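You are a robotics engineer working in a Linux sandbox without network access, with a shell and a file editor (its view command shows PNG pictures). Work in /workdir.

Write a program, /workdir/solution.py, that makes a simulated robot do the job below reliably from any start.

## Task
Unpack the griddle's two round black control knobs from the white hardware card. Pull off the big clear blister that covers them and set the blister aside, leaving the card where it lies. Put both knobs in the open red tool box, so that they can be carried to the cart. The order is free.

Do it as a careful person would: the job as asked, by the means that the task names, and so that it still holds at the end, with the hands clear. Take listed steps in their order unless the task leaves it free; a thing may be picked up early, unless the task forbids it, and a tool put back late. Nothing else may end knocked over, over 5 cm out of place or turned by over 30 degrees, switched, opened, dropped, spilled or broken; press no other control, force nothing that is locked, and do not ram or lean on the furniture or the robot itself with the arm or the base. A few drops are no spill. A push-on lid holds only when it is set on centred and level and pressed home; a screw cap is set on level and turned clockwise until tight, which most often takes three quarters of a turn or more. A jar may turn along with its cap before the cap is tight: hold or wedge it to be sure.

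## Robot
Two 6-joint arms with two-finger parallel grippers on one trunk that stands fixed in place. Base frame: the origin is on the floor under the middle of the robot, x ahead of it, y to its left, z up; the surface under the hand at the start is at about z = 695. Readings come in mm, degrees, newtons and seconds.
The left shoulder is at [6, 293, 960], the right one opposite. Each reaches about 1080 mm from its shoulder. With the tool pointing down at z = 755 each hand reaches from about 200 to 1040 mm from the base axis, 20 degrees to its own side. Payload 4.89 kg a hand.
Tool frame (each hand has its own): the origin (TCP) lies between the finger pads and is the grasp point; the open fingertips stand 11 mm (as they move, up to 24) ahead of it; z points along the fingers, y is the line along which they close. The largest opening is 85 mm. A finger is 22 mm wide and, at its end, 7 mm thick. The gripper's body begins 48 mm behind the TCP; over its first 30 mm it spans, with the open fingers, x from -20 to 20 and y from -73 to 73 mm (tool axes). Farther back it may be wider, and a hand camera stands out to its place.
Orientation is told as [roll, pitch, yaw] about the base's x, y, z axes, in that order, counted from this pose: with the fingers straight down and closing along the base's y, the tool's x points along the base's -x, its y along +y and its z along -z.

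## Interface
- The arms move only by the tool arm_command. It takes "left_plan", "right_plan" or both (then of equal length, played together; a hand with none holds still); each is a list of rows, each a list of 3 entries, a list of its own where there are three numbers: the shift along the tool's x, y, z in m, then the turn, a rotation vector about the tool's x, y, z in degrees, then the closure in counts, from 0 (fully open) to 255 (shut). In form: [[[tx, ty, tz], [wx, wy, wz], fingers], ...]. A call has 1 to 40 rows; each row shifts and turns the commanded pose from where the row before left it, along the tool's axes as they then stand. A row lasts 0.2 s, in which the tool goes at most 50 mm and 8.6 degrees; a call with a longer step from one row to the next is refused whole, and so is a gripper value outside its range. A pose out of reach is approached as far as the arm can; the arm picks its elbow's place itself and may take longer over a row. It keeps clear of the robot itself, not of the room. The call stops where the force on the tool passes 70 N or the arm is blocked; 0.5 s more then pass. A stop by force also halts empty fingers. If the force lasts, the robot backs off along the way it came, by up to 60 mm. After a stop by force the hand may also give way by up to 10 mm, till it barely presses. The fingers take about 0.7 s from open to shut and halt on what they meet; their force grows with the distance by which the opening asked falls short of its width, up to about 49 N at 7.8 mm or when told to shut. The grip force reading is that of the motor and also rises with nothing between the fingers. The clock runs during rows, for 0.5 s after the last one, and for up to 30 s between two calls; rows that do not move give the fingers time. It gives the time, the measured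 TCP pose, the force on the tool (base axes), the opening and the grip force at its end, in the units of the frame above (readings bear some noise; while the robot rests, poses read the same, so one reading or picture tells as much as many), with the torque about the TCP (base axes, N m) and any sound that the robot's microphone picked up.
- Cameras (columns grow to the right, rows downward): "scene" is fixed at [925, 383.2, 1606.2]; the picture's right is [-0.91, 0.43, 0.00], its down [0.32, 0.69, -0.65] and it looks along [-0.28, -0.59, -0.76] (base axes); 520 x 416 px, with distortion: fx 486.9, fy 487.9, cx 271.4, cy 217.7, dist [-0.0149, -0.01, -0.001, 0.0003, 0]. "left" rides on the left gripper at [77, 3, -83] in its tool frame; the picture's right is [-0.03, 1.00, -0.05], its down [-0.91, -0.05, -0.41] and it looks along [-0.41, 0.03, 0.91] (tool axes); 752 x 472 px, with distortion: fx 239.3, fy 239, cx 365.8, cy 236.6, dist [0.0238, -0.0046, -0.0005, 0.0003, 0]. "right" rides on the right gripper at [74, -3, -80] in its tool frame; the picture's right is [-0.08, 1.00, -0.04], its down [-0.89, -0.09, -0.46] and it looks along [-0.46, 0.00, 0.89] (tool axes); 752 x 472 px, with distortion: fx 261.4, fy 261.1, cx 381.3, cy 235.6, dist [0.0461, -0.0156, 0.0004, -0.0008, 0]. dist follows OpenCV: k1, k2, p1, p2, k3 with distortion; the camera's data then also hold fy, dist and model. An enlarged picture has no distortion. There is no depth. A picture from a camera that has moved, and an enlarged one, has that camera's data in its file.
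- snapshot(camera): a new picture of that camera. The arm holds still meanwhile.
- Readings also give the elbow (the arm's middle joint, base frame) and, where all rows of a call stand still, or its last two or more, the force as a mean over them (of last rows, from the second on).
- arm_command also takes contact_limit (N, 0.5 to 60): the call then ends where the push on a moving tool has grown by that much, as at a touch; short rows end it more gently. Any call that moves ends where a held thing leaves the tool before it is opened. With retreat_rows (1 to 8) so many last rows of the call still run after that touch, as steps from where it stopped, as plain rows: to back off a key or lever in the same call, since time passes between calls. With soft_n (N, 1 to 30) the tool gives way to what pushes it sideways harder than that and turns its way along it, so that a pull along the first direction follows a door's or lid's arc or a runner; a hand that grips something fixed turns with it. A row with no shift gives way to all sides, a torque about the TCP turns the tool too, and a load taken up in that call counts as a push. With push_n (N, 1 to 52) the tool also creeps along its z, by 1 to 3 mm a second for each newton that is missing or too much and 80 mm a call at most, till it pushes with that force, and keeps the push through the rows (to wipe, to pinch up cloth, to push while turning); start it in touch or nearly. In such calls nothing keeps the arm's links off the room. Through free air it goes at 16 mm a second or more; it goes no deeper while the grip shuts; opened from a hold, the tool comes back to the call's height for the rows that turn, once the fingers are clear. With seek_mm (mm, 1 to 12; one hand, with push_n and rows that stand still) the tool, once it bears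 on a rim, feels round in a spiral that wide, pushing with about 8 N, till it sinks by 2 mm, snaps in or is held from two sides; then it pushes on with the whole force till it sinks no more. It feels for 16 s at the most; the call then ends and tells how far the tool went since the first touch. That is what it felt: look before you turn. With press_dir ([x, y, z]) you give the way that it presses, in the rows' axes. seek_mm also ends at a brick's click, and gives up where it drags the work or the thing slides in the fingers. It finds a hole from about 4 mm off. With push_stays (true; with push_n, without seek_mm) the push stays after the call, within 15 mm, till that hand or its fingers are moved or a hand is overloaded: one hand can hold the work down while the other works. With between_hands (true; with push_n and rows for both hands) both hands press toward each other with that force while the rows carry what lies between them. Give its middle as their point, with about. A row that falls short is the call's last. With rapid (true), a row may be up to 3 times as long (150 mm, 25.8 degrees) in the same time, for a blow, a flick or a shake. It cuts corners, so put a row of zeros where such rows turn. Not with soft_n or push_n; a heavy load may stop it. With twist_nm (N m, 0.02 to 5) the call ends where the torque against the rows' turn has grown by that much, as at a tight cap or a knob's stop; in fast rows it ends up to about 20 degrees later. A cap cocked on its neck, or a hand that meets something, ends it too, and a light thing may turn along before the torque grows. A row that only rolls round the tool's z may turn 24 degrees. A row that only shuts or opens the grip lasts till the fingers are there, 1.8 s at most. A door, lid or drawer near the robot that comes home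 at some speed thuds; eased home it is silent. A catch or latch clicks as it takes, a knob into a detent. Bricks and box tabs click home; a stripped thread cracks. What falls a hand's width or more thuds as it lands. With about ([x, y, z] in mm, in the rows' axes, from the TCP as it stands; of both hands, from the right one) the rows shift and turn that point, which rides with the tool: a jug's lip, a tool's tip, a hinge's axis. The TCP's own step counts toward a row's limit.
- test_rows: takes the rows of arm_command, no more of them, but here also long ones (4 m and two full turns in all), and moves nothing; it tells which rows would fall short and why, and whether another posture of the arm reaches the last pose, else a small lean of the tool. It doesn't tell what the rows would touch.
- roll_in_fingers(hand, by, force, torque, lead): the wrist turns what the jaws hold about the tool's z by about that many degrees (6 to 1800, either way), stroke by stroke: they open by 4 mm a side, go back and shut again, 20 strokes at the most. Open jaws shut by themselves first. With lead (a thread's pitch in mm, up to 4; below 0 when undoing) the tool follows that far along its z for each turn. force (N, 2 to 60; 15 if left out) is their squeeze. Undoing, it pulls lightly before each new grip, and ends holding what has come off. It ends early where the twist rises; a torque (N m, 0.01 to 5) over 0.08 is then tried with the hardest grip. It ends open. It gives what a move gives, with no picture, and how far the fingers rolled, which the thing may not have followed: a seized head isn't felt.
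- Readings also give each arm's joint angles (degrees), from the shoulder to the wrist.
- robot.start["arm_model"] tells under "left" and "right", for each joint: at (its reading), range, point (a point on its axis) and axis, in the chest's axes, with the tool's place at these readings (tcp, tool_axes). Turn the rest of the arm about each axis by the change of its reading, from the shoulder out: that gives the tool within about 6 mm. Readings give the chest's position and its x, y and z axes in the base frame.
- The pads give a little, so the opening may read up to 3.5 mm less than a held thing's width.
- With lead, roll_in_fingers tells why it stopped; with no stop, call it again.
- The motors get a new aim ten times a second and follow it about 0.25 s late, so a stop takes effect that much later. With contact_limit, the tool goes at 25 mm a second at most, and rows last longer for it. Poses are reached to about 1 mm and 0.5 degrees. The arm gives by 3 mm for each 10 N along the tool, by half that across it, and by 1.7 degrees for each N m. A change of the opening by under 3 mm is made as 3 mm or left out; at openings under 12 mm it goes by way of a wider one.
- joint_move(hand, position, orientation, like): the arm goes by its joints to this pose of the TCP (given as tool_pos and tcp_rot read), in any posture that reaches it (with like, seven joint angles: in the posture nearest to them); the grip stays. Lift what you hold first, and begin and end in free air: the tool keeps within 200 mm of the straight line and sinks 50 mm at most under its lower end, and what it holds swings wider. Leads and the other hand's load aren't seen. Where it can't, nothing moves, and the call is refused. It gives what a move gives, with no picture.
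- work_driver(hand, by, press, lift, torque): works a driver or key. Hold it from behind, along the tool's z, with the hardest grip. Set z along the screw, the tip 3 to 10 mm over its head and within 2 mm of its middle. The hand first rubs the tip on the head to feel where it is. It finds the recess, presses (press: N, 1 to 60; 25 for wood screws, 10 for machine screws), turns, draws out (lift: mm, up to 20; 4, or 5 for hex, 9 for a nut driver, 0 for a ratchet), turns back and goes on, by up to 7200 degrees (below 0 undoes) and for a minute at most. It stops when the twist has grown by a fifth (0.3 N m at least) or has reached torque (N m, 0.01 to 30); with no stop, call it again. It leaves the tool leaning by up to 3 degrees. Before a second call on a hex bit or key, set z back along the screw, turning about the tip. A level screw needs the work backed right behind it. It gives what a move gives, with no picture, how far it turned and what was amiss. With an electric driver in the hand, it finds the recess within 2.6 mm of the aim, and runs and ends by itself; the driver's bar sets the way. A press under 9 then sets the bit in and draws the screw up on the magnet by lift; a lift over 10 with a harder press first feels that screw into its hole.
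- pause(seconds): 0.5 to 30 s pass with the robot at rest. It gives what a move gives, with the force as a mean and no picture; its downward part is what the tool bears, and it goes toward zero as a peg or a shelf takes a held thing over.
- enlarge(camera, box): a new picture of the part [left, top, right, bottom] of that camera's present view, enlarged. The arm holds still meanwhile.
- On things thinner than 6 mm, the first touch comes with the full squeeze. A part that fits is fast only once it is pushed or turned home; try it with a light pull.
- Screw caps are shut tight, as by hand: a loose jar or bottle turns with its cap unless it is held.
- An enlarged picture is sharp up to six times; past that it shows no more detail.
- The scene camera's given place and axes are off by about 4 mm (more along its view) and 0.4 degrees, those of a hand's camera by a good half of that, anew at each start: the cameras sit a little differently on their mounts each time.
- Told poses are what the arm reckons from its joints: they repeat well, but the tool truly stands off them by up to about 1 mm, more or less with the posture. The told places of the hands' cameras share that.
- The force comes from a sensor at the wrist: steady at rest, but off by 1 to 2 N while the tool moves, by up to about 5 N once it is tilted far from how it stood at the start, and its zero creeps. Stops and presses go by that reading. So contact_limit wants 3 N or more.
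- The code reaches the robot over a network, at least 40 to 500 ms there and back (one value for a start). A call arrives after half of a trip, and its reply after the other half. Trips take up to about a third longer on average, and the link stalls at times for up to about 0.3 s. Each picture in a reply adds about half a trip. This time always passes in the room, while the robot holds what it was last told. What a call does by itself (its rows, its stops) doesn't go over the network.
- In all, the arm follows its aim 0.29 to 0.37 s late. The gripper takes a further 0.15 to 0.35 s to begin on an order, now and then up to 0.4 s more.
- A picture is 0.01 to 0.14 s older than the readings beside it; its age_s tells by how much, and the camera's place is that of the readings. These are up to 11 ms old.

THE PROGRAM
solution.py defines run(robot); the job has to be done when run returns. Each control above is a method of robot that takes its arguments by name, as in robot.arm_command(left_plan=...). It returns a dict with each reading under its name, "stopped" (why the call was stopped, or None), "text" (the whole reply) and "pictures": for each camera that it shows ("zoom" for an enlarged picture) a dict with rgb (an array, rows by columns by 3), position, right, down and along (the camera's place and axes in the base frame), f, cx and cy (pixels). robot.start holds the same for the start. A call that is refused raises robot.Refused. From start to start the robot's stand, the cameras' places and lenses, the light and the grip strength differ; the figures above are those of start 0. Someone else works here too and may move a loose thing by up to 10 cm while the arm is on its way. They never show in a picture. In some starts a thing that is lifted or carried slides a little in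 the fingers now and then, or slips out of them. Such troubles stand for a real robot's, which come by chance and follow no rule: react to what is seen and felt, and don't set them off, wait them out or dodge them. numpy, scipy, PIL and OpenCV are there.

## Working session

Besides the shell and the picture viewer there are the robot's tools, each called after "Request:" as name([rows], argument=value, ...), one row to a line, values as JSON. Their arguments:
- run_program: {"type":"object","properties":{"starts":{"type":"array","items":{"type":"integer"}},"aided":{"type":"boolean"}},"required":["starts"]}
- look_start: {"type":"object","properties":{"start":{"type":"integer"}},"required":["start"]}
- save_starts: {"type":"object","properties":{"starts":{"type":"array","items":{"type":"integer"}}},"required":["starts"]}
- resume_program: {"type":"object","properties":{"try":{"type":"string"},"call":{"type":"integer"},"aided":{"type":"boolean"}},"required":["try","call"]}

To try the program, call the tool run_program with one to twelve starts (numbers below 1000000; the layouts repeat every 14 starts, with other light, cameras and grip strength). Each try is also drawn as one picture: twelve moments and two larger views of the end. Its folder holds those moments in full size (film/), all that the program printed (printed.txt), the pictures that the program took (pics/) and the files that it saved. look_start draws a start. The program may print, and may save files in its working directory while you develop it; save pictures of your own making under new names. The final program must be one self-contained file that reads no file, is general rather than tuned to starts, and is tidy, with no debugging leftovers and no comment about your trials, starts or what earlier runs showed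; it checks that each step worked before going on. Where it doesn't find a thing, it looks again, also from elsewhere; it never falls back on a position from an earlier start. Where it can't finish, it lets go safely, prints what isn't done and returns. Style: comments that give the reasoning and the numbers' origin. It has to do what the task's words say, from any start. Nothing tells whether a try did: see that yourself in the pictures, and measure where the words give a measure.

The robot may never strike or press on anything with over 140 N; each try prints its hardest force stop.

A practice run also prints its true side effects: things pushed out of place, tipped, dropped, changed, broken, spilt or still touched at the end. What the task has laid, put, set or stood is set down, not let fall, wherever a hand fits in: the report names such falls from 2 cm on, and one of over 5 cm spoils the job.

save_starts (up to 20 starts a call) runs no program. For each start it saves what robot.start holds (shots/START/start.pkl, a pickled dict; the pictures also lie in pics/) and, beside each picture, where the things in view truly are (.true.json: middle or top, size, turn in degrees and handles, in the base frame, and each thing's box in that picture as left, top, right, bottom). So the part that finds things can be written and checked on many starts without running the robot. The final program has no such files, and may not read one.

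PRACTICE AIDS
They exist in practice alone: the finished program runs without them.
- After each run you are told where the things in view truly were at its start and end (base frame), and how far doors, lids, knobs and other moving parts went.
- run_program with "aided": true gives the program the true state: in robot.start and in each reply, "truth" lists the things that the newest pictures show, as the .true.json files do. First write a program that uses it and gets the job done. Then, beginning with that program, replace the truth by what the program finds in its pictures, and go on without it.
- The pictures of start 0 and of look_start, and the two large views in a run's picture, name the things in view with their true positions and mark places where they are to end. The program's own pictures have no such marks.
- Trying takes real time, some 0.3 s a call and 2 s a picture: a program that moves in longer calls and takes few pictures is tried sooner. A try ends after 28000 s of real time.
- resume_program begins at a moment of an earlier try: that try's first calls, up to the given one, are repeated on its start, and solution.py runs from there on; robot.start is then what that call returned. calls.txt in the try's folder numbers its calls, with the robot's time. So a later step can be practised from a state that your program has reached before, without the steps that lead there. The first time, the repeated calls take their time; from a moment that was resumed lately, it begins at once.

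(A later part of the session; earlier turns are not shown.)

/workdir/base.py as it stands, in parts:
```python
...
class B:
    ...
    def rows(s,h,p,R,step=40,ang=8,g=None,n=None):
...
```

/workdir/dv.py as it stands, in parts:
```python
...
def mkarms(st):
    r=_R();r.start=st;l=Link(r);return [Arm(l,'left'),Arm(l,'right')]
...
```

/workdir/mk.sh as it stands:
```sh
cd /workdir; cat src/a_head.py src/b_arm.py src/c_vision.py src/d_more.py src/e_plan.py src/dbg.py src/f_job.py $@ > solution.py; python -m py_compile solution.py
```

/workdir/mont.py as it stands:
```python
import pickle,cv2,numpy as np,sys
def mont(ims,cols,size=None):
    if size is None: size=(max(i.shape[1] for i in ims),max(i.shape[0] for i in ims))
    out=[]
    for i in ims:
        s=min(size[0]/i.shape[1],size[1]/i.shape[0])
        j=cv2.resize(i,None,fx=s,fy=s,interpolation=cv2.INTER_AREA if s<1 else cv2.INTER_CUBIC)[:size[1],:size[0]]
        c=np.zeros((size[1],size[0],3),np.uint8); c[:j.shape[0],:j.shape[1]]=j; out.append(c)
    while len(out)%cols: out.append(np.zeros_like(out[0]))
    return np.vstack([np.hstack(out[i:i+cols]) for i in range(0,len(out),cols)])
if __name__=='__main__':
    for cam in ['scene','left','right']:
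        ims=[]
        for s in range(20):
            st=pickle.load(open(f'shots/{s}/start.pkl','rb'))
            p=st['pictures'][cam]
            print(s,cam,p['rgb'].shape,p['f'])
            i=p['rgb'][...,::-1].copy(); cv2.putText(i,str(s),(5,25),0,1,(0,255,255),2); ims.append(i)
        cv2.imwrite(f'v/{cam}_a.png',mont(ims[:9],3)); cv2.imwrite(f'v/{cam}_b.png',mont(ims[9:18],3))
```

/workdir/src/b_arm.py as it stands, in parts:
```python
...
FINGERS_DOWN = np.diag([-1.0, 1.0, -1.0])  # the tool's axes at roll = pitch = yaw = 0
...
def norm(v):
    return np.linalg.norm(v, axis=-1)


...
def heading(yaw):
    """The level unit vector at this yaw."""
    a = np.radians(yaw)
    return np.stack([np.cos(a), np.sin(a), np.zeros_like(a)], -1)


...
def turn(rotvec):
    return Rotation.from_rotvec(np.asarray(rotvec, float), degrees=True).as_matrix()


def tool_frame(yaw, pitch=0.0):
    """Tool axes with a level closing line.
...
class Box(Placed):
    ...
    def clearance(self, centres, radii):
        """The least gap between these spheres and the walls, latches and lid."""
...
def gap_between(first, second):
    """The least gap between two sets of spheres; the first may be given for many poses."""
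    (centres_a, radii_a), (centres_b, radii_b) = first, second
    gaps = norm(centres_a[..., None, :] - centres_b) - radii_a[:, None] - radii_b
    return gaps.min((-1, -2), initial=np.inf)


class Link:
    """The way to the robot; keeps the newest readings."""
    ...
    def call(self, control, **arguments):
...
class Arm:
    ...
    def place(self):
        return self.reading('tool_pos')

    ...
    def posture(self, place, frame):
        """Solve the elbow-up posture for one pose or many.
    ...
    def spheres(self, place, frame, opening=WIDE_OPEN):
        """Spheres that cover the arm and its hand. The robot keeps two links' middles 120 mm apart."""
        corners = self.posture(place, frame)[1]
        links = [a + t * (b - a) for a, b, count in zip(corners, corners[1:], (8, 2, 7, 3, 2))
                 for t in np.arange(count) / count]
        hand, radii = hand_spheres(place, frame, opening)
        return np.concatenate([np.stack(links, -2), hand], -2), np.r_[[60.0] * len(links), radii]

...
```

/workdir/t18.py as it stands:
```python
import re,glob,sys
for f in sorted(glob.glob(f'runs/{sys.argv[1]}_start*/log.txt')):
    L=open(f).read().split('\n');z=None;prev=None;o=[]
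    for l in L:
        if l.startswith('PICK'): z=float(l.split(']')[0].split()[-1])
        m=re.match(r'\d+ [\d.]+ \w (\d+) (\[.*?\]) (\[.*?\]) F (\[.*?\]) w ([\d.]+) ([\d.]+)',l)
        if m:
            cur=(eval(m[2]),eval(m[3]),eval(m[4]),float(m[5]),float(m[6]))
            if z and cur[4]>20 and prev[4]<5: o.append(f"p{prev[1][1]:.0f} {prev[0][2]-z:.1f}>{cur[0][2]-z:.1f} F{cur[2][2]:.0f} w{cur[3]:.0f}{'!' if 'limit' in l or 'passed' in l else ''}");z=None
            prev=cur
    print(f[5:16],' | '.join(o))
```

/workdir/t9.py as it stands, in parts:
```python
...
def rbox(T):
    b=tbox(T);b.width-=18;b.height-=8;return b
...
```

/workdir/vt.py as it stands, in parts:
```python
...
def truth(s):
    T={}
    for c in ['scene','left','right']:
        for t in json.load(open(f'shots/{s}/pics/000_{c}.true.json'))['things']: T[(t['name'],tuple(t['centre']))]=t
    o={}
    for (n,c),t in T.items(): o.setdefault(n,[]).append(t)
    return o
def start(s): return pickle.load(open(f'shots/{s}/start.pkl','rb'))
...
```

```bash
cd /workdir && cp solution.py backup_v4.py; head -8 runs/020_start41/log.txt | cut -c1-200; python t18.py 020; for s in 39 42; do echo == $s; awk '/heard: pop/{f=1} f{print}' runs/020_start$s/log.txt | grep -v "snapshot\|^card\|^STUDY\|ERR" | awk '/^[0-9]/{ if ($0 ~ / w [0-9.]+ ([1-9][0-9]|[1-9])\./ || $0 ~ /left the tool/) print; next} {print}' | sed 's/Box(.*)//; s/; the commanded pose is now the measured one//' | cut -c1-150 | awk 'NR>10' ; done | head -120
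```

```text
1 7.1 r 16 [444.1, -488.1, 1178.6] [0.1, -0.1, 0.0] F [0.3, 0.4, -0.5] w 85.1 0.0 
2 8.3 l 1 [268.3, 390.7, 1233.1] [0.0, 0.0, 0.0] F [0.7, -0.5, -0.1] w 85.1 0.3 
3 10.2 l 1 [268.3, 390.7, 1233.1] [0.0, 0.0, 0.0] F [0.7, -0.5, 0.0] w 85.1 0.2 
4 12.1 l 1 [268.3, 390.7, 1233.1] [0.0, 0.0, 0.0] F [0.7, -0.8, -0.1] w 85.1 0.1 
5 13.9 l 1 [268.3, 390.7, 1233.1] [0.0, 0.0, 0.0] F [0.6, -0.6, 0.0] w 85.1 0.1 
6 15.7 l 1 [268.3, 390.7, 1233.1] [0.0, 0.0, 0.0] F [0.7, -0.6, 0.0] w 85.1 0.0 
7 17.6 l 1 [268.3, 390.7, 1233.1] [0.0, 0.0, 0.0] F [0.5, -0.7, 0.0] w 85.1 0.1 
8 19.4 l 1 [268.3, 390.7, 1233.1] [0.0, 0.0, 0.0] F [0.6, -0.7, 0.0] w 85.1 0.0 
020_start38 p10 30.0>30.2 F0 w50 | p15 29.8>30.1 F0 w49
020_start39 p10 30.4>30.4 F1 w49 | p15 29.7>29.9 F1 w50
020_start40 p10 29.7>29.8 F0 w56 | p15 30.6>30.9 F2 w57
020_start41 
020_start42 p10 28.9>29.2 F0 w50 | p10 30.5>30.6 F0 w51 | p10 31.0>31.1 F3 w51 | p10 30.7>31.0 F3 w51 | p0 30.1>30.1 F0 w49
020_start45 p15 29.4>29.7 F2 w57 | p15 30.2>30.7 F4 w56
== 39
52 114.0 r 1 [705.4, 154.5, 740.5] [-0.1, 0.3, -119.2] F [0.0, 0.3, 0.5] w 67.2 34.8 
SETDOWN -16.360076649803204
knobs [[646.3, -19.2, 692.9], [607.3, -67.2, 692.9]] [(0.9034812994831851, 0.74753737449646), (0.8984307718258417, 0.4946349859237671)]
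DOWN right 10 [-0.8 88.6 34. ] [15, 19]
PICK [646.3 -19.2 692.9] [44. 10. 11. 70. 47.]
knobs [[646.8, -18.7, 692.9], [612.3, -68.2, 692.9]] [(0.8908613858815013, 0.8291650414466858), (0.681415121423628, 0.922732949256897)]
63 141.9 r 1 [646.8, -20.0, 723.3] [0.1, 9.7, -89.0] F [0.1, 0.5, 1.0] w 49.1 87.1 
64 144.5 r 9 [646.5, -19.6, 783.3] [0.1, 9.7, -89.0] F [0.1, 0.2, -0.1] w 48.3 80.6 
65 145.6 r 1 [646.5, -19.6, 783.4] [0.1, 9.7, -89.0] F [0.3, 0.7, -0.4] w 48.3 80.8 
66 148.0 r 8 [646.4, -19.5, 878.8] [0.1, 9.7, -89.0] F [0.1, 0.5, -0.3] w 48.3 80.3 
67 156.7 r 39 [876.1, 18.2, 879.3] [0.1, 10.1, 173.7] F [-0.7, 0.4, -0.4] w 48.3 80.5 
68 158.5 r 5 [876.2, 17.7, 858.8] [0.1, 10.1, 173.7] F [-0.5, 0.0, -0.2] w 48.3 80.5 
box  [0.79, 0.81] 2.0670515352681518
71 163.7 r 23 [881.0, 20.1, 828.2] [0.1, 10.0, 173.7] F [0.0, 0.2, 0.3] w 35.7 2.0 heard: thud | stopped in row 7 (right hand): the held thing left th
72 164.7 r 1 [880.9, 20.2, 828.4] [0.1, 10.0, 173.7] F [-0.3, 0.7, 0.5] w 0.0 72.5 
73 165.8 r 1 [880.9, 20.2, 828.3] [0.1, 10.0, 173.7] F [-0.1, 0.2, 0.7] w 0.0 72.2 
74 166.8 r 1 [880.9, 20.2, 828.3] [0.1, 10.0, 173.7] F [-0.5, 0.6, 0.6] w 0.0 72.7 
box  [0.81, 0.84] 2.1207794697513744
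in box [[876.2, 19.8, 695.9]] [(0.8685315688360673, 0)]
knobs [[607.0, -67.6, 692.9]] [(0.9216305045373292, 0.6781857013702393)]
DOWN right 30 [19.2  4.6 34. ] [9, 16]
PICK [607.  -67.6 692.9] [78. inf 16. 78. 55.]
knobs [[607.5, -67.1, 692.9]] [(0.911203634369617, 0.9273022413253784)]
90 201.3 r 1 [607.5, -66.0, 722.8] [-0.2, 15.0, 0.7] F [1.3, 0.7, 0.7] w 50.4 87.6 
91 203.9 r 9 [607.3, -66.2, 782.9] [-0.2, 15.0, 0.7] F [1.1, 0.8, 0.0] w 50.4 87.4 
92 204.9 r 1 [607.2, -66.2, 782.9] [-0.2, 15.0, 0.7] F [1.0, 1.3, 0.4] w 50.4 88.1 
93 207.4 r 8 [607.0, -66.4, 878.7] [-0.2, 15.0, 0.7] F [1.1, 1.2, -0.1] w 50.4 87.7 
94 214.7 r 32 [968.6, -11.3, 879.0] [0.2, 30.3, 173.4] F [-1.0, 0.2, -1.0] w 49.6 77.1 
95 216.5 r 5 [977.2, -7.6, 858.3] [0.1, 30.3, 173.4] F [-1.0, 0.4, -0.2] w 49.6 77.4 
box  [0.85, 0.88] 5.190593313738223
98 225.4 r 23 [976.1, -7.1, 745.9] [0.2, 30.3, 173.4] F [-0.8, -0.1, -0.2] w 49.6 77.3 
99 226.5 r 1 [976.4, -7.1, 741.3] [0.1, 30.3, 173.3] F [-0.4, -0.2, -0.6] w 49.6 76.9 
100 228.8 r 18 [976.1, -7.2, 732.5] [0.2, 30.2, 173.4] F [-1.3, -0.5, 1.0] w 49.6 76.6 stopped in row 8 (right hand): TOUCH
101 229.8 r 1 [976.2, -7.2, 732.5] [0.2, 30.3, 173.3] F [-1.1, -0.1, 0.1] w 49.6 77.0 
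SETDOWN -11.360143710218608
box  [0.88, 0.88] 5.218453725032734
in box [[978.2, -5.7, 695.9], [885.2, 13.8, 695.9]] [(0.9721750885090765, 0), (0.6679453388101703, 0)]
knobs [] []
knobs [[873.9, 17.7, 692.9], [971.4, -6.3, 692.9]] [(0.6820726441632836, 0.6104838252067566), (0.6676504728681865, 0.42450547218322754)]
== 42
47 92.4 r 10 [691.6, 29.9, 798.8] [0.0, -0.1, -42.6] F [-0.3, -0.2, 0.2] w 63.6 1.8 
48 94.9 r 9 [691.4, 29.5, 754.4] [0.0, -0.1, -42.6] F [-0.2, 0.1, 0.2] w 63.6 2.1 
49 97.0 r 18 [691.3, 29.7, 743.8] [0.0, -0.1, -42.6] F [0.0, -0.3, 0.3] w 63.6 1.9 stopped in row 8 (right hand): TOUCH
50 97.9 r 1 [691.3, 29.7, 744.1] [0.1, -0.1, -42.6] F [-0.1, -0.1, 0.2] w 63.6 1.6 
51 98.7 r 1 [691.3, 29.7, 744.1] [0.1, -0.1, -42.6] F [-0.4, -0.5, 0.2] w 63.6 1.7 
52 99.6 r 1 [691.3, 29.7, 744.1] [0.1, -0.1, -42.6] F [-0.2, -0.3, 0.2] w 63.6 1.7 
BLISTER Blister(foot=array([691.5,  31.8, 695.8]), yaw=137.86476796170507, tilt=array([ 3.5, -1.1,  0.7])) 0.5271332263946533 None
knobs [[608.0, -155.5, 696.7], [650.0, -110.5, 696.7]] [(0.9716901491600007, 0.5769132375717163), (0.9184000738024005, 0.767055094242096)]
DOWN right 10 [ 3.4 93.8 34. ] [-13, 23]
PICK [ 608.  -155.5  696.7] [70. 10. 11. 70. 59.]
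knobs [[608.5, -156.5, 696.7], [652.0, -113.0, 696.7]] [(0.8930980577360117, 0.7991921305656433), (0.6903142802999982, 1.2257930040359497)]
73 142.2 r 1 [609.3, -156.5, 725.9] [0.0, 10.1, 8.3] F [-0.4, 0.3, 0.5] w 50.4 75.2 
74 144.5 r 9 [609.4, -156.7, 785.6] [0.0, 10.0, 8.3] F [0.0, 0.6, -0.4] w 39.6 0.1 stopped in row 9 (right hand): the held thing left the tool
75 145.3 r 1 [609.5, -156.7, 785.6] [0.0, 10.0, 8.3] F [-0.1, 0.3, -0.3] w 0.0 61.8 
76 146.2 r 1 [609.5, -156.7, 785.6] [0.0, 10.0, 8.3] F [-0.6, 0.7, -0.5] w 0.0 61.9 
box  [0.93, 0.93] 0.5875658470331373
in box [] []
knobs [[607.6, -156.3, 696.7], [651.1, -109.8, 696.7]] [(0.9760518752466532, 0.6054101586341858), (0.923074508066893, 0.7466666102409363)]
DOWN right 10 [ 3.4 93.8 34. ] [-13, 23]
PICK [ 607.6 -156.3  696.7] [73. 11. 13. 63. 85.]
knobs [[608.1, -157.3, 696.7], [648.6, -109.3, 696.7]] [(0.8589667659838198, 0.7032683491706848), (0.6806960665670668, 1.1242034435272217)]
91 173.8 r 1 [608.3, -156.3, 727.3] [-0.1, 9.8, 87.9] F [0.0, -0.6, 0.1] w 50.8 73.8 
92 175.8 r 9 [608.4, -156.2, 784.5] [-0.3, 9.7, 87.9] F [0.2, -0.6, -0.3] w 25.5 1.3 stopped in row 8 (right hand): the held thing left the tool
93 176.7 r 1 [608.4, -156.2, 784.4] [-0.2, 9.7, 87.9] F [0.3, -0.4, -0.1] w 0.0 61.2 
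94 177.5 r 1 [608.4, -156.2, 784.4] [-0.2, 9.7, 87.9] F [-0.1, -0.4, -0.3] w 0.0 62.0 
box  [0.92, 0.92] 0.4908990368345273
in box [] []
knobs [[604.8, -157.1, 696.7], [649.8, -110.6, 696.7]] [(0.9919740445362037, 0.6669495105743408), (0.9210382172788664, 0.7991955876350403)]
DOWN right 10 [ 3.4 93.8 34. ] [-13, 23]
PICK [ 604.8 -157.1  696.7] [75. 11. 13. 62. 86.]
knobs [[605.3, -156.6, 696.7], [647.3, -108.6, 696.7]] [(0.8753697221349712, 0.6976499557495117), (0.6841440964617467, 1.1058627367019653)]
109 205.4 r 1 [604.9, -156.5, 727.8] [0.0, 9.9, 87.8] F [-0.9, -0.2, 3.3] w 50.8 75.3 
110 206.9 r 9 [603.9, -156.8, 762.9] [-0.2, 9.8, 87.8] F [-0.3, -0.7, -1.0] w 39.2 0.2 stopped in row 6 (right hand): the held thing left the tool
111 207.7 r 1 [604.1, -156.8, 762.9] [-0.1, 9.9, 87.8] F [0.1, -0.3, -1.0] w 0.0 61.3 
112 208.6 r 1 [604.1, -156.8, 762.9] [-0.1, 9.9, 87.8] F [-0.3, -0.2, -0.9] w 0.0 61.8 
box  [0.92, 0.92] 0.40501172661711293
in box [] []
knobs [[604.7, -157.0, 696.7], [649.7, -110.5, 696.7]] [(0.991936675928451, 0.6670730113983154), (0.9230275622547337, 0.8062475919723511)]
DOWN right 10 [ 3.4 93.8 34. ] [-13, 23]
PICK [ 604.7 -157.   696.7] [73. 13.  9. 68. 62.]
knobs [[605.2, -158.0, 696.7], [653.2, -114.5, 696.7]] [(0.9043204488305219, 0.8499071598052979), (0.6808997332526185, 1.220773696899414)]
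127 234.5 r 1 [605.1, -157.2, 727.7] [-0.1, 9.9, 7.8] F [0.2, 0.2, 3.0] w 50.8 75.0 
128 237.0 r 9 [605.1, -157.6, 787.5] [-0.1, 9.9, 7.8] F [-0.2, 0.3, -0.8] w 50.8 74.4 
129 237.8 r 1 [605.1, -157.6, 787.3] [-0.1, 9.9, 7.8] F [0.0, 0.2, -1.0] w 50.8 74.7 
130 240.3 r 9 [605.2, -156.6, 893.4] [-0.1, 9.9, 7.8] F [-0.3, 0.2, -1.0] w 50.8 74.7 
131 244.6 r 18 [899.1, -130.4, 892.9] [0.1, 10.2, -85.7] F [-1.2, 0.3, 0.0] w 49.9 71.5 
132 246.2 r 5 [898.9, -130.4, 872.9] [0.1, 10.2, -85.6] F [-0.4, 0.6, 0.2] w 49.9 71.2 
box  [0.96, 0.96] 0.58547103446177
135 252.1 r 25 [899.2, -129.4, 751.5] [0.1, 10.2, -85.6] F [-0.6, 0.3, 0.1] w 49.9 71.5 
136 253.2 r 2 [899.2, -129.3, 744.8] [0.1, 10.2, -85.6] F [-0.7, 0.4, 0.2] w 49.9 71.3 
137 255.6 r 18 [899.6, -129.1, 730.8] [0.1, 10.2, -85.6] F [-1.1, 0.5, 1.1] w 49.9 70.9 stopped in row 9 (right hand): TOUCH
138 256.5 r 1 [899.6, -129.1, 730.8] [0.1, 10.2, -85.6] F [-0.7, 0.8, 0.3] w 49.9 71.4 
SETDOWN -16.880865927854302
box  [0.96, 0.96] 1.0356399125397622
in box [[899.4, -129.2, 699.7]] [(0.9100130793831974, 0)]
box  [0.93, 0.93] 0.7635317187314541
in box [[900.9, -129.2, 699.7]] [(0.892700258892454, 0)]
knobs [[649.9, -110.4, 696.7]] [(0.9205235390108953, 0.8111826777458191)]
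DOWN right 0 [-6.6  9.8 34. ] [None, 23]
PICK [ 649.9 -110.4  696.7] [45. inf 29. 87. 14.]
knobs [[651.9, -109.9, 696.7]] [(0.850395029675098, 0.8709080815315247)]
156 287.1 r 1 [650.5, -110.0, 726.8] [-0.2, 0.2, -22.4] F [-0.4, 0.0, 0.2] w 49.3 74.5 
157 289.5 r 9 [650.4, -110.0, 786.9] [-0.2, 0.2, -22.4] F [-0.4, 0.2, -0.8] w 49.3 74.6 
158 290.4 r 1 [650.4, -110.1, 786.7] [-0.2, 0.2, -22.4] F [-0.2, 0.3, -1.0] w 49.3 75.1 
159 292.8 r 9 [650.5, -109.4, 892.5] [-0.2, 0.2, -22.4] F [-0.6, 0.2, -0.9] w 49.3 74.6 
160 296.7 r 16 [949.4, -197.2, 892.5] [11.8, 1.6, -85.6] F [-0.5, 0.0, -0.3] w 49.3 75.7 
161 298.4 r 5 [950.0, -197.1, 872.7] [11.8, 1.6, -85.5] F [-0.3, -0.3, -0.3] w 49.3 74.8 
box  [0.94, 0.94] 1.541575128996207
164 304.4 r 25 [949.8, -197.8, 750.7] [0.2, -0.5, -85.6] F [0.1, 0.0, -0.1] w 49.3 74.5 
165 305.4 r 2 [950.2, -197.9, 744.0] [0.2, -0.5, -85.6] F [-0.1, 0.1, -0.1] w 49.3 74.7 
166 308.0 r 18 [949.9, -197.9, 730.1] [0.2, -0.5, -85.6] F [-0.5, 0.0, 1.3] w 49.3 74.5 stopped in row 10 (right hand): TOUCH
167 308.9 r 1 [949.9, -197.9, 730.1] [0.2, -0.5, -85.6] F [-0.7, 0.0, 0.6] w 49.3 74.8 
SETDOWN -17.580865927854234
box  [0.94, 0.94] 1.470526652072503
in box [[899.4, -129.2, 699.7], [948.9, -199.7, 699.7]] [(0.9381757486476794, 0), (0.885889178871969, 0)]
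```

Request:
save_starts(starts=[41])

```text
shots/41: start.pkl, pics/000_scene.true.json, pics/000_right.true.json, pics/000_left.true.json
```

```bash
cd /workdir && grep -n "snapshot" runs/020_start42/log.txt | sed -n 13,16p | cut -c1-80; sed -n '/^70 /,/^73 /p' runs/020_start42/log.txt | cut -c1-120; cat > src/x_pull.py <<'E'

def run(robot):
    L=Link(robot);R=L.readings
    F=Rotation.from_euler('xyz',R['right_tcp_rot'],degrees=True).as_matrix()@FINGERS_DOWN
    P=np.array(R['right_tool_pos'])
    def go(p,f,n):
        nonlocal P,F
        w=Rotation.from_matrix(F.T@f).as_rotvec(degrees=True)/n;rows=[]
        for k in range(n): rows.append([((F@turn(w*k)).T@(p-P)/n/1000).tolist(),w.tolist(),0])
        L.call('arm_command',right_plan=rows);P,F=p,f
    k=np.array([608.5,-156.5,696.])
    go(P+[0,0,90],F,5)
    f=tool_frame(48,-55)
    go(k-45*heading(48)+[0,0,120],f,12)
    go(k-30*heading(48)+[0,0,42],f,6)
    L.call('enlarge',camera='right',box=[270,110,490,290])
    L.call('snapshot',camera='right')
E
sh mk.sh src/x_pull.py
```

```text
92:65 127.2 snapshot {'camera': 'right'} pic 12
95:67 130.2 snapshot {'camera': 'right'} pic 13
101:70 135.5 snapshot {'camera': 'right'} pic 14
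113:81 155.0 snapshot {'camera': 'right'} pic 15
70 135.5 snapshot {'camera': 'right'} pic 14
knobs [[608.5, -156.5, 696.7], [652.0, -113.0, 696.7]] [(0.8930980577360117, 0.7991921305656433), (0.6903142802999982, 1
71 137.7 r 6 [609.1, -156.8, 770.2] [0.0, 10.1, 8.3] F [0.0, 0.2, 0.1] w 70.4 0.1 
72 140.2 r 9 [609.2, -156.5, 725.6] [0.0, 10.1, 8.3] F [-0.5, -0.1, 0.6] w 70.4 0.0 
73 142.2 r 1 [609.3, -156.5, 725.9] [0.0, 10.1, 8.3] F [-0.4, 0.3, 0.5] w 50.4 75.2 
```

Request:
resume_program(try="020_start42", call=71, aided=true)

```text
start 42: the program ran to its end; ended at 145 s after 5 calls; force stops 0; side effects: none; picture: runs/022_start42/film.png
truly, at the start (base frame, mm): hardware card middle [590.0, -81.0, 710.0], turned 138.0 degrees; control knob middle [608.0, -156.0, 715.0], turned 138.0 degrees; tool box middle [959.0, -199.0, 760.0], turned -46.0 degrees; control knob middle [650.0, -110.0, 715.0], turned 142.0 degrees; lid middle [714.0, -456.0, 784.0], turned 66.0 degrees; shear pin blister middle [585.0, 4.0, 705.0], turned 138.0 degrees; shear pin middle [588.0, 3.0, 701.0], turned -44.0 degrees; cotter pin blister middle [633.0, -40.0, 700.0], turned 138.0 degrees; sprung leg of the cotter pin middle [633.0, -39.0, 697.0], turned to -0.0 degrees (shut 0.0, open 12.0); cotter pin middle [634.0, -39.0, 697.0], turned -22.0 degrees; penlight battery middle [599.0, -309.0, 702.0], turned 7.0 degrees; spice jar middle [714.0, -456.0, 742.0], turned 66.0 degrees; left tool box latch middle [799.0, -203.0, 788.0], turned to 80.0 degrees (shut 0.0, open 80.0); knob blister middle [629.0, -133.0, 718.0], turned 138.0 degrees; penlight battery middle [673.0, -289.0, 702.0], turned 30.0 degrees; pliers middle [537.0, -427.0, 703.0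], turned 32.0 degrees
truly, at the end (base frame, mm): hardware card middle [590.0, -80.0, 710.0], turned 138.0 degrees; control knob middle [609.0, -155.0, 715.0], turned 138.0 degrees; tool box middle [959.0, -199.0, 760.0], turned -46.0 degrees; control knob middle [650.0, -109.0, 715.0], turned 142.0 degrees; penlight battery middle [599.0, -309.0, 702.0], turned 7.0 degrees; penlight battery middle [673.0, -289.0, 702.0], turned 30.0 degrees; tank hook middle [715.0, -243.0, 707.0], turned 123.0 degrees; cotter pin middle [635.0, -39.0, 697.0], turned -24.0 degrees; cotter pin blister middle [634.0, -39.0, 700.0], turned 138.0 degrees; sprung leg of the cotter pin middle [633.0, -38.0, 697.0], turned to -0.0 degrees (shut 0.0, open 12.0); shear pin blister middle [586.0, 4.0, 705.0], turned 138.0 degrees; shear pin middle [588.0, 4.0, 701.0], turned -44.0 degrees; instruction sheet middle [385.0, -222.0, 696.0], its own corners [[551.0, -225.0, 696.0], [429.0, -62.0, 696.0], [219.0, -220.0, 695.0], [341.0, -383.0, 695.0]], 100% lying open; shelf screw middle [696.0, -361.0, 699.0], turned 114.0 degrees; left tool box latch middle [799.0, -203.0, 788.0], turned to 80.0 degrees (shut 0.0, open 80.0); shelf screw middle [731.0, -351.0, 699.0], turned 59.0 degrees
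truly, parts that move: sprung leg of the cotter pin turns from 0 (shut) to 12 (open) degrees: -0 at the start, -0 to -0 on the way, -0 at the end; left tool box latch turns from 0 (shut) to 80 (open) degrees: 80 at the start, 80 to 80 on the way, 80 at the end; tool box lid turns from 0 (shut) to 105 (open) degrees: 105 at the start, 105 to 105 on the way, 105 at the end; right tool box latch turns from 0 (shut) to 80 (open) degrees: 80 at the start, 80 to 80 on the way, 80 at the end; right bench drawer slides from 0 (shut) to 311 (open) mm: 0 at the start, 0 to 0 on the way, 0 at the end
```

```bash
cd /workdir && ls runs/022_start42/pics | tail; python - <<'E'
import cv2,glob,numpy as np
f=sorted(glob.glob('runs/022_start42/pics/*.png'))[-2:];I=[cv2.imread(x) for x in f];I=[cv2.resize(i,None,fx=480/i.shape[0],fy=480/i.shape[0]) for i in I]
cv2.imwrite('v/a.png',(255*(np.hstack(I)/255)**.7).astype(np.uint8))
E
```

```text
095_zoom.json
095_zoom.png
096_right.json
096_right.png
```

View /workdir/v/a.png

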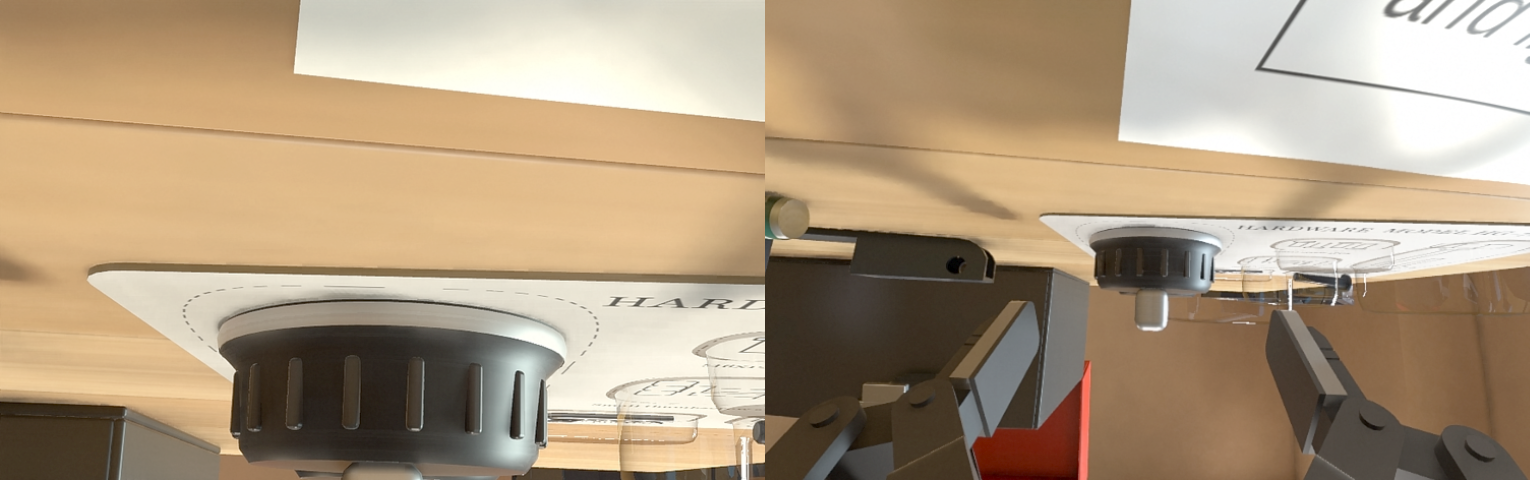

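```bash
cd /workdir; cat > src/x_pull.py <<'E'

def run(robot):
    L=Link(robot);R=L.readings
    F=Rotation.from_euler('xyz',R['right_tcp_rot'],degrees=True).as_matrix()@FINGERS_DOWN
    def go(dz,c,n=1):
        r=L.call('arm_command',right_plan=[[(F.T@[0,0,dz/n/1000]).tolist(),[0,0,0],c]]*n)
        print(R['right_tool_pos'][2],R['right_wrist_force'][2],R['right_grip_width'],R['right_grip_force'],bool(r['stopped']),[(t['centre'][2],t['tilt']) for t in r.get('truth') or [] if t['name']=='control knob' and t['centre'][1]<-140])
    go(0,255);go(0,255,5)
    for k in range(3): go(5,255)
    go(0,255,10)
    for k in range(3): go(15,255,2)
    go(0,255,10)
E
sh mk.sh src/x_pull.py
```

```text
(no output)
```

Request:
resume_program(try="020_start42", call=72, aided=true)

```text
start 42: the program ran to its end; ended at 156 s after 10 calls; force stops 0; side effects: control knob is still touched; picture: runs/023_start42/film.png
truly, at the start (base frame, mm): hardware card middle [590.0, -81.0, 710.0], turned 138.0 degrees; control knob middle [608.0, -156.0, 715.0], turned 138.0 degrees; tool box middle [959.0, -199.0, 760.0], turned -46.0 degrees; control knob middle [650.0, -110.0, 715.0], turned 142.0 degrees; lid middle [714.0, -456.0, 784.0], turned 66.0 degrees; shear pin blister middle [585.0, 4.0, 705.0], turned 138.0 degrees; shear pin middle [588.0, 3.0, 701.0], turned -44.0 degrees; cotter pin blister middle [633.0, -40.0, 700.0], turned 138.0 degrees; sprung leg of the cotter pin middle [633.0, -39.0, 697.0], turned to -0.0 degrees (shut 0.0, open 12.0); cotter pin middle [634.0, -39.0, 697.0], turned -22.0 degrees; penlight battery middle [599.0, -309.0, 702.0], turned 7.0 degrees; spice jar middle [714.0, -456.0, 742.0], turned 66.0 degrees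; left tool box latch middle [799.0, -203.0, 788.0], turned to 80.0 degrees (shut 0.0, open 80.0); knob blister middle [629.0, -133.0, 718.0], turned 138.0 degrees; penlight battery middle [673.0, -289.0, 702.0], turned 30.0 degrees; pliers middle [537.0, -427.0, 703.0], turned 32.0 degrees
truly, at the end (base frame, mm): hardware card middle [591.0, -81.0, 710.0], turned 138.0 degrees; control knob middle [608.0, -156.0, 764.0], turned 137.0 degrees; tool box middle [959.0, -199.0, 760.0], turned -46.0 degrees; control knob middle [650.0, -110.0, 715.0], turned 142.0 degrees; cotter pin middle [635.0, -40.0, 697.0], turned -60.0 degrees; cotter pin blister middle [634.0, -40.0, 700.0], turned 138.0 degrees; sprung leg of the cotter pin middle [633.0, -39.0, 697.0], turned to -0.0 degrees (shut 0.0, open 12.0); tank hook middle [715.0, -243.0, 707.0], turned 123.0 degrees; penlight battery middle [673.0, -289.0, 702.0], turned 30.0 degrees; penlight battery middle [599.0, -309.0, 702.0], turned 7.0 degrees; shear pin blister middle [586.0, 3.0, 705.0], turned 138.0 degrees; shear pin middle [588.0, 3.0, 701.0], turned -44.0 degrees; left tool box latch middle [799.0, -203.0, 788.0], turned to 80.0 degrees (shut 0.0, open 80.0); knob blister middle [690.0, 31.0, 717.0], turned -132.0 degrees; shelf screw middle [696.0, -361.0, 699.0], turned 114.0 degrees; shelf screw middle [731.0, -351.0, 699.0], turned 59.0 degrees
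truly, parts that move: sprung leg of the cotter pin turns from 0 (shut) to 12 (open) degrees: -0 at the start, -0 to -0 on the way, -0 at the end; left tool box latch turns from 0 (shut) to 80 (open) degrees: 80 at the start, 80 to 80 on the way, 80 at the end
725.8 0.8 50.4 74.6 False [(715.0, 0)]
725.8 0.8 50.4 74.5 False [(715.0, 0)]
730.2 -0.8 50.4 75.0 False [(719.0, 0)]
735.5 -1.2 49.3 4.9 False [(715.0, 0)]
740.3 -0.8 49.3 72.8 False [(720.0, 0)]
740.4 -1.3 49.3 73.3 False [(720.0, 0)]
755.7 -1.3 49.3 73.2 False [(735.0, 0)]
770.6 -1.2 49.3 72.7 False [(750.0, 0)]
785.0 -1.2 49.3 72.6 False [(765.0, 0)]
784.9 -1.3 49.3 72.6 False [(764.0, 0)]
```

```bash
cd /workdir && cat > src/x_pull.py <<'E'

def run(robot):
    L=Link(robot);R=L.readings
    F=Rotation.from_euler('xyz',R['right_tcp_rot'],degrees=True).as_matrix()@FINGERS_DOWN
    def go(dz,c,n=1,show=True):
        r=L.call('arm_command',right_plan=[[(F.T@[0,0,dz/n/1000]).tolist(),[0,0,0],c]]*n)
        if show: print(round(R['right_tool_pos'][2]-696.3,1),R['right_wrist_force'][2],R['right_grip_width'],R['right_grip_force'],bool(r['stopped']),[(t['centre'][2],t['tilt'],t['yaw']) for t in r.get('truth') or [] if t['name']=='control knob' and t['centre'][1]<-140])
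    for k in range(11):
        go(0,255);go(0,70,show=False);go(1.5,70,show=False)
    go(-10.5,70,2,show=False)
    go(0,255)
    for k in range(3): go(5,255)
    for k in range(3): go(15,255,2)
    go(0,255,10)
E
sh mk.sh src/x_pull.py
```

```text
(no output)
```

Request:
resume_program(try="020_start42", call=72, aided=true)

```text
start 42: the program ran to its end; ended at 198 s after 42 calls; force stops 0; side effects: control knob is still touched; picture: runs/024_start42/film.png
truly, at the start (base frame, mm): hardware card middle [590.0, -81.0, 710.0], turned 138.0 degrees; control knob middle [608.0, -156.0, 715.0], turned 138.0 degrees; tool box middle [959.0, -199.0, 760.0], turned -46.0 degrees; control knob middle [650.0, -110.0, 715.0], turned 142.0 degrees; lid middle [714.0, -456.0, 784.0], turned 66.0 degrees; shear pin blister middle [585.0, 4.0, 705.0], turned 138.0 degrees; shear pin middle [588.0, 3.0, 701.0], turned -44.0 degrees; cotter pin blister middle [633.0, -40.0, 700.0], turned 138.0 degrees; sprung leg of the cotter pin middle [633.0, -39.0, 697.0], turned to -0.0 degrees (shut 0.0, open 12.0); cotter pin middle [634.0, -39.0, 697.0], turned -22.0 degrees; penlight battery middle [599.0, -309.0, 702.0], turned 7.0 degrees; spice jar middle [714.0, -456.0, 742.0], turned 66.0 degrees; left tool box latch middle [799.0, -203.0, 788.0], turned to 80.0 degrees (shut 0.0, open 80.0); knob blister middle [629.0, -133.0, 718.0], turned 138.0 degrees; penlight battery middle [673.0, -289.0, 702.0], turned 30.0 degrees; pliers middle [537.0, -427.0, 703.0], turned 32.0 degrees
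truly, at the end (base frame, mm): hardware card middle [607.0, -90.0, 710.0], turned 140.0 degrees; control knob middle [626.0, -154.0, 775.0], turned 98.0 degrees; tool box middle [959.0, -199.0, 760.0], turned -46.0 degrees; control knob middle [670.0, -118.0, 715.0], turned 158.0 degrees; cotter pin middle [650.0, -49.0, 697.0], turned -63.0 degrees; cotter pin blister middle [649.0, -48.0, 700.0], turned 140.0 degrees; sprung leg of the cotter pin middle [649.0, -49.0, 697.0], turned to -0.0 degrees (shut 0.0, open 12.0); tank hook middle [715.0, -243.0, 707.0], turned 123.0 degrees; shear pin blister middle [599.0, -6.0, 705.0], turned 140.0 degrees; penlight battery middle [673.0, -289.0, 702.0], turned 30.0 degrees; penlight battery middle [599.0, -309.0, 702.0], turned 7.0 degrees; shear pin middle [603.0, -5.0, 701.0], turned -43.0 degrees; left tool box latch middle [799.0, -203.0, 788.0], turned to 80.0 degrees (shut 0.0, open 80.0); knob blister middle [690.0, 31.0, 717.0], turned -132.0 degrees; shelf screw middle [696.0, -361.0, 699.0], turned 114.0 degrees; shelf screw middle [731.0, -351.0, 699.0], turned 59.0 degrees
truly, parts that move: sprung leg of the cotter pin turns from 0 (shut) to 12 (open) degrees: -0 at the start, -0 to -0 on the way, -0 at the end; left tool box latch turns from 0 (shut) to 80 (open) degrees: 80 at the start, 80 to 80 on the way, 80 at the end
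29.5 0.8 50.4 74.6 False [(715.0, 0, 138.0)]
30.8 0.1 50.4 75.2 False [(715.0, 0, 138.0)]
31.9 0.1 50.4 74.3 False [(715.0, 0, 138.0)]
34.1 -0.4 50.4 74.8 False [(715.0, 0, 138.0)]
35.5 -0.3 50.4 74.5 False [(715.0, 0, 138.0)]
37.3 0.3 49.9 73.2 False [(715.0, 0, 137.0)]
38.5 -0.2 49.3 72.1 False [(715.0, 0, 138.0)]
40.0 -0.2 49.3 73.2 False [(715.0, 0, 138.0)]
41.3 -0.1 49.3 73.6 False [(715.0, 0, 138.0)]
49.1 1.0 12.3 76.3 True [(715.0, 0, 99.0)]
49.8 -0.3 12.3 76.3 False [(715.0, 0, 98.0)]
41.1 0.6 45.1 74.4 False [(715.0, 0, 98.0)]
46.0 -0.9 45.1 74.8 False [(720.0, 0, 98.0)]
50.9 -0.7 45.1 74.6 False [(725.0, 0, 98.0)]
56.4 -1.0 45.1 74.9 False [(730.0, 0, 98.0)]
70.9 -0.7 45.1 74.7 False [(745.0, 0, 98.0)]
86.1 -0.5 45.1 74.1 False [(760.0, 0, 98.0)]
101.2 -1.0 45.1 74.4 False [(775.0, 0, 98.0)]
101.2 -1.0 45.1 74.1 False [(775.0, 0, 98.0)]
```

Request:
save_starts(starts=[100,101,102,103,104,105,106,107,108,109,110,111,112,113,114,115,116,117,118,119])

```text
shots/100: start.pkl, pics/000_scene.true.json, pics/000_right.true.json, pics/000_left.true.json
shots/101: start.pkl, pics/000_scene.true.json, pics/000_right.true.json, pics/000_left.true.json
shots/102: start.pkl, pics/000_scene.true.json, pics/000_right.true.json, pics/000_left.true.json
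shots/103: start.pkl, pics/000_scene.true.json, pics/000_right.true.json, pics/000_left.true.json
shots/104: start.pkl, pics/000_scene.true.json, pics/000_right.true.json, pics/000_left.true.json
shots/105: start.pkl, pics/000_scene.true.json, pics/000_right.true.json, pics/000_left.true.json
shots/106: start.pkl, pics/000_scene.true.json, pics/000_right.true.json, pics/000_left.true.json
shots/107: start.pkl, pics/000_scene.true.json, pics/000_right.true.json, pics/000_left.true.json
shots/108: start.pkl, pics/000_scene.true.json, pics/000_right.true.json, pics/000_left.true.json
shots/109: start.pkl, pics/000_scene.true.json, pics/000_right.true.json, pics/000_left.true.json
shots/110: start.pkl, pics/000_scene.true.json, pics/000_right.true.json, pics/000_left.true.json
shots/111: start.pkl, pics/000_scene.true.json, pics/000_right.true.json, pics/000_left.true.json
shots/112: start.pkl, pics/000_scene.true.json, pics/000_right.true.json, pics/000_left.true.json
shots/113: start.pkl, pics/000_scene.true.json, pics/000_right.true.json, pics/000_left.true.json
shots/114: start.pkl, pics/000_scene.true.json, pics/000_right.true.json, pics/000_left.true.json
shots/115: start.pkl, pics/000_scene.true.json, pics/000_right.true.json, pics/000_left.true.json
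shots/116: start.pkl, pics/000_scene.true.json, pics/000_right.true.json, pics/000_left.true.json
shots/117: start.pkl, pics/000_scene.true.json, pics/000_right.true.json, pics/000_left.true.json
shots/118: start.pkl, pics/000_scene.true.json, pics/000_right.true.json, pics/000_left.true.json
shots/119: start.pkl, pics/000_scene.true.json, pics/000_right.true.json, pics/000_left.true.json
```

Request:
save_starts(starts=[120,121,122,123,124,125,126,127,128,129,130,131,132,133,134,135,136,137,138,139])

```text
shots/120: start.pkl, pics/000_scene.true.json, pics/000_right.true.json, pics/000_left.true.json
shots/121: start.pkl, pics/000_scene.true.json, pics/000_right.true.json, pics/000_left.true.json
shots/122: start.pkl, pics/000_scene.true.json, pics/000_right.true.json, pics/000_left.true.json
shots/123: start.pkl, pics/000_scene.true.json, pics/000_right.true.json, pics/000_left.true.json
shots/124: start.pkl, pics/000_scene.true.json, pics/000_right.true.json, pics/000_left.true.json
shots/125: start.pkl, pics/000_scene.true.json, pics/000_right.true.json, pics/000_left.true.json
shots/126: start.pkl, pics/000_scene.true.json, pics/000_right.true.json, pics/000_left.true.json
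shots/127: start.pkl, pics/000_scene.true.json, pics/000_right.true.json, pics/000_left.true.json
shots/128: start.pkl, pics/000_scene.true.json, pics/000_right.true.json, pics/000_left.true.json
shots/129: start.pkl, pics/000_scene.true.json, pics/000_right.true.json, pics/000_left.true.json
shots/130: start.pkl, pics/000_scene.true.json, pics/000_right.true.json, pics/000_left.true.json
shots/131: start.pkl, pics/000_scene.true.json, pics/000_right.true.json, pics/000_left.true.json
shots/132: start.pkl, pics/000_scene.true.json, pics/000_right.true.json, pics/000_left.true.json
shots/133: start.pkl, pics/000_scene.true.json, pics/000_right.true.json, pics/000_left.true.json
shots/134: start.pkl, pics/000_scene.true.json, pics/000_right.true.json, pics/000_left.true.json
shots/135: start.pkl, pics/000_scene.true.json, pics/000_right.true.json, pics/000_left.true.json
shots/136: start.pkl, pics/000_scene.true.json, pics/000_right.true.json, pics/000_left.true.json
shots/137: start.pkl, pics/000_scene.true.json, pics/000_right.true.json, pics/000_left.true.json
shots/138: start.pkl, pics/000_scene.true.json, pics/000_right.true.json, pics/000_left.true.json
shots/139: start.pkl, pics/000_scene.true.json, pics/000_right.true.json, pics/000_left.true.json
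```

Request:
save_starts(starts=[140,141,142,143,144,145,146,147,148,149,150,151,152,153,154,155,156,157,158,159])

```text
shots/140: start.pkl, pics/000_scene.true.json, pics/000_right.true.json, pics/000_left.true.json
shots/141: start.pkl, pics/000_scene.true.json, pics/000_right.true.json, pics/000_left.true.json
shots/142: start.pkl, pics/000_scene.true.json, pics/000_right.true.json, pics/000_left.true.json
shots/143: start.pkl, pics/000_scene.true.json, pics/000_right.true.json, pics/000_left.true.json
shots/144: start.pkl, pics/000_scene.true.json, pics/000_right.true.json, pics/000_left.true.json
shots/145: start.pkl, pics/000_scene.true.json, pics/000_right.true.json, pics/000_left.true.json
shots/146: start.pkl, pics/000_scene.true.json, pics/000_right.true.json, pics/000_left.true.json
shots/147: start.pkl, pics/000_scene.true.json, pics/000_right.true.json, pics/000_left.true.json
shots/148: start.pkl, pics/000_scene.true.json, pics/000_right.true.json, pics/000_left.true.json
shots/149: start.pkl, pics/000_scene.true.json, pics/000_right.true.json, pics/000_left.true.json
shots/150: start.pkl, pics/000_scene.true.json, pics/000_right.true.json, pics/000_left.true.json
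shots/151: start.pkl, pics/000_scene.true.json, pics/000_right.true.json, pics/000_left.true.json
shots/152: start.pkl, pics/000_scene.true.json, pics/000_right.true.json, pics/000_left.true.json
shots/153: start.pkl, pics/000_scene.true.json, pics/000_right.true.json, pics/000_left.true.json
shots/154: start.pkl, pics/000_scene.true.json, pics/000_right.true.json, pics/000_left.true.json
shots/155: start.pkl, pics/000_scene.true.json, pics/000_right.true.json, pics/000_left.true.json
shots/156: start.pkl, pics/000_scene.true.json, pics/000_right.true.json, pics/000_left.true.json
shots/157: start.pkl, pics/000_scene.true.json, pics/000_right.true.json, pics/000_left.true.json
shots/158: start.pkl, pics/000_scene.true.json, pics/000_right.true.json, pics/000_left.true.json
shots/159: start.pkl, pics/000_scene.true.json, pics/000_right.true.json, pics/000_left.true.json
```

```bash
cd /workdir; cat > t19.py <<'E'
from dv import *
from t9 import rbox
o=[]
for s in [*range(28),41,*range(100,160)]:
    A=mkarms(start(s));b=rbox(truth(s))
    o.append([s,min(norm((a.place-a.base)[:2]) for a in A),min(a.posture(*a.aim)[0] for a in A),min(b.clearance(*a.spheres(*a.aim)) for a in A),gap_between(*[a.spheres(*a.aim) for a in A]),min(a.place[2] for a in A)-b.z,max(a.place[2] for a in A)-b.z])
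o=np.array(o)
for k,n in enumerate('dist spare box gap zmin zmax'.split(),1): i=o[:,k].argsort();print(n,[(int(o[j,0]),int(o[j,k])) for j in [*i[:5],i[-1]]])
E
python t19.py
```

```text
dist [(41, 210), (149, 268), (19, 273), (131, 316), (125, 320), (150, 621)]
spare [(41, -1000), (141, 129), (107, 130), (125, 134), (1, 134), (137, 296)]
box [(26, 134), (12, 146), (20, 182), (118, 198), (139, 202), (41, 482)]
gap [(4, 180), (148, 185), (116, 190), (145, 196), (13, 200), (150, 455)]
zmin [(110, 325), (139, 336), (159, 336), (13, 337), (25, 337), (10, 426)]
zmax [(159, 350), (152, 355), (150, 357), (106, 359), (13, 361), (135, 463)]
```

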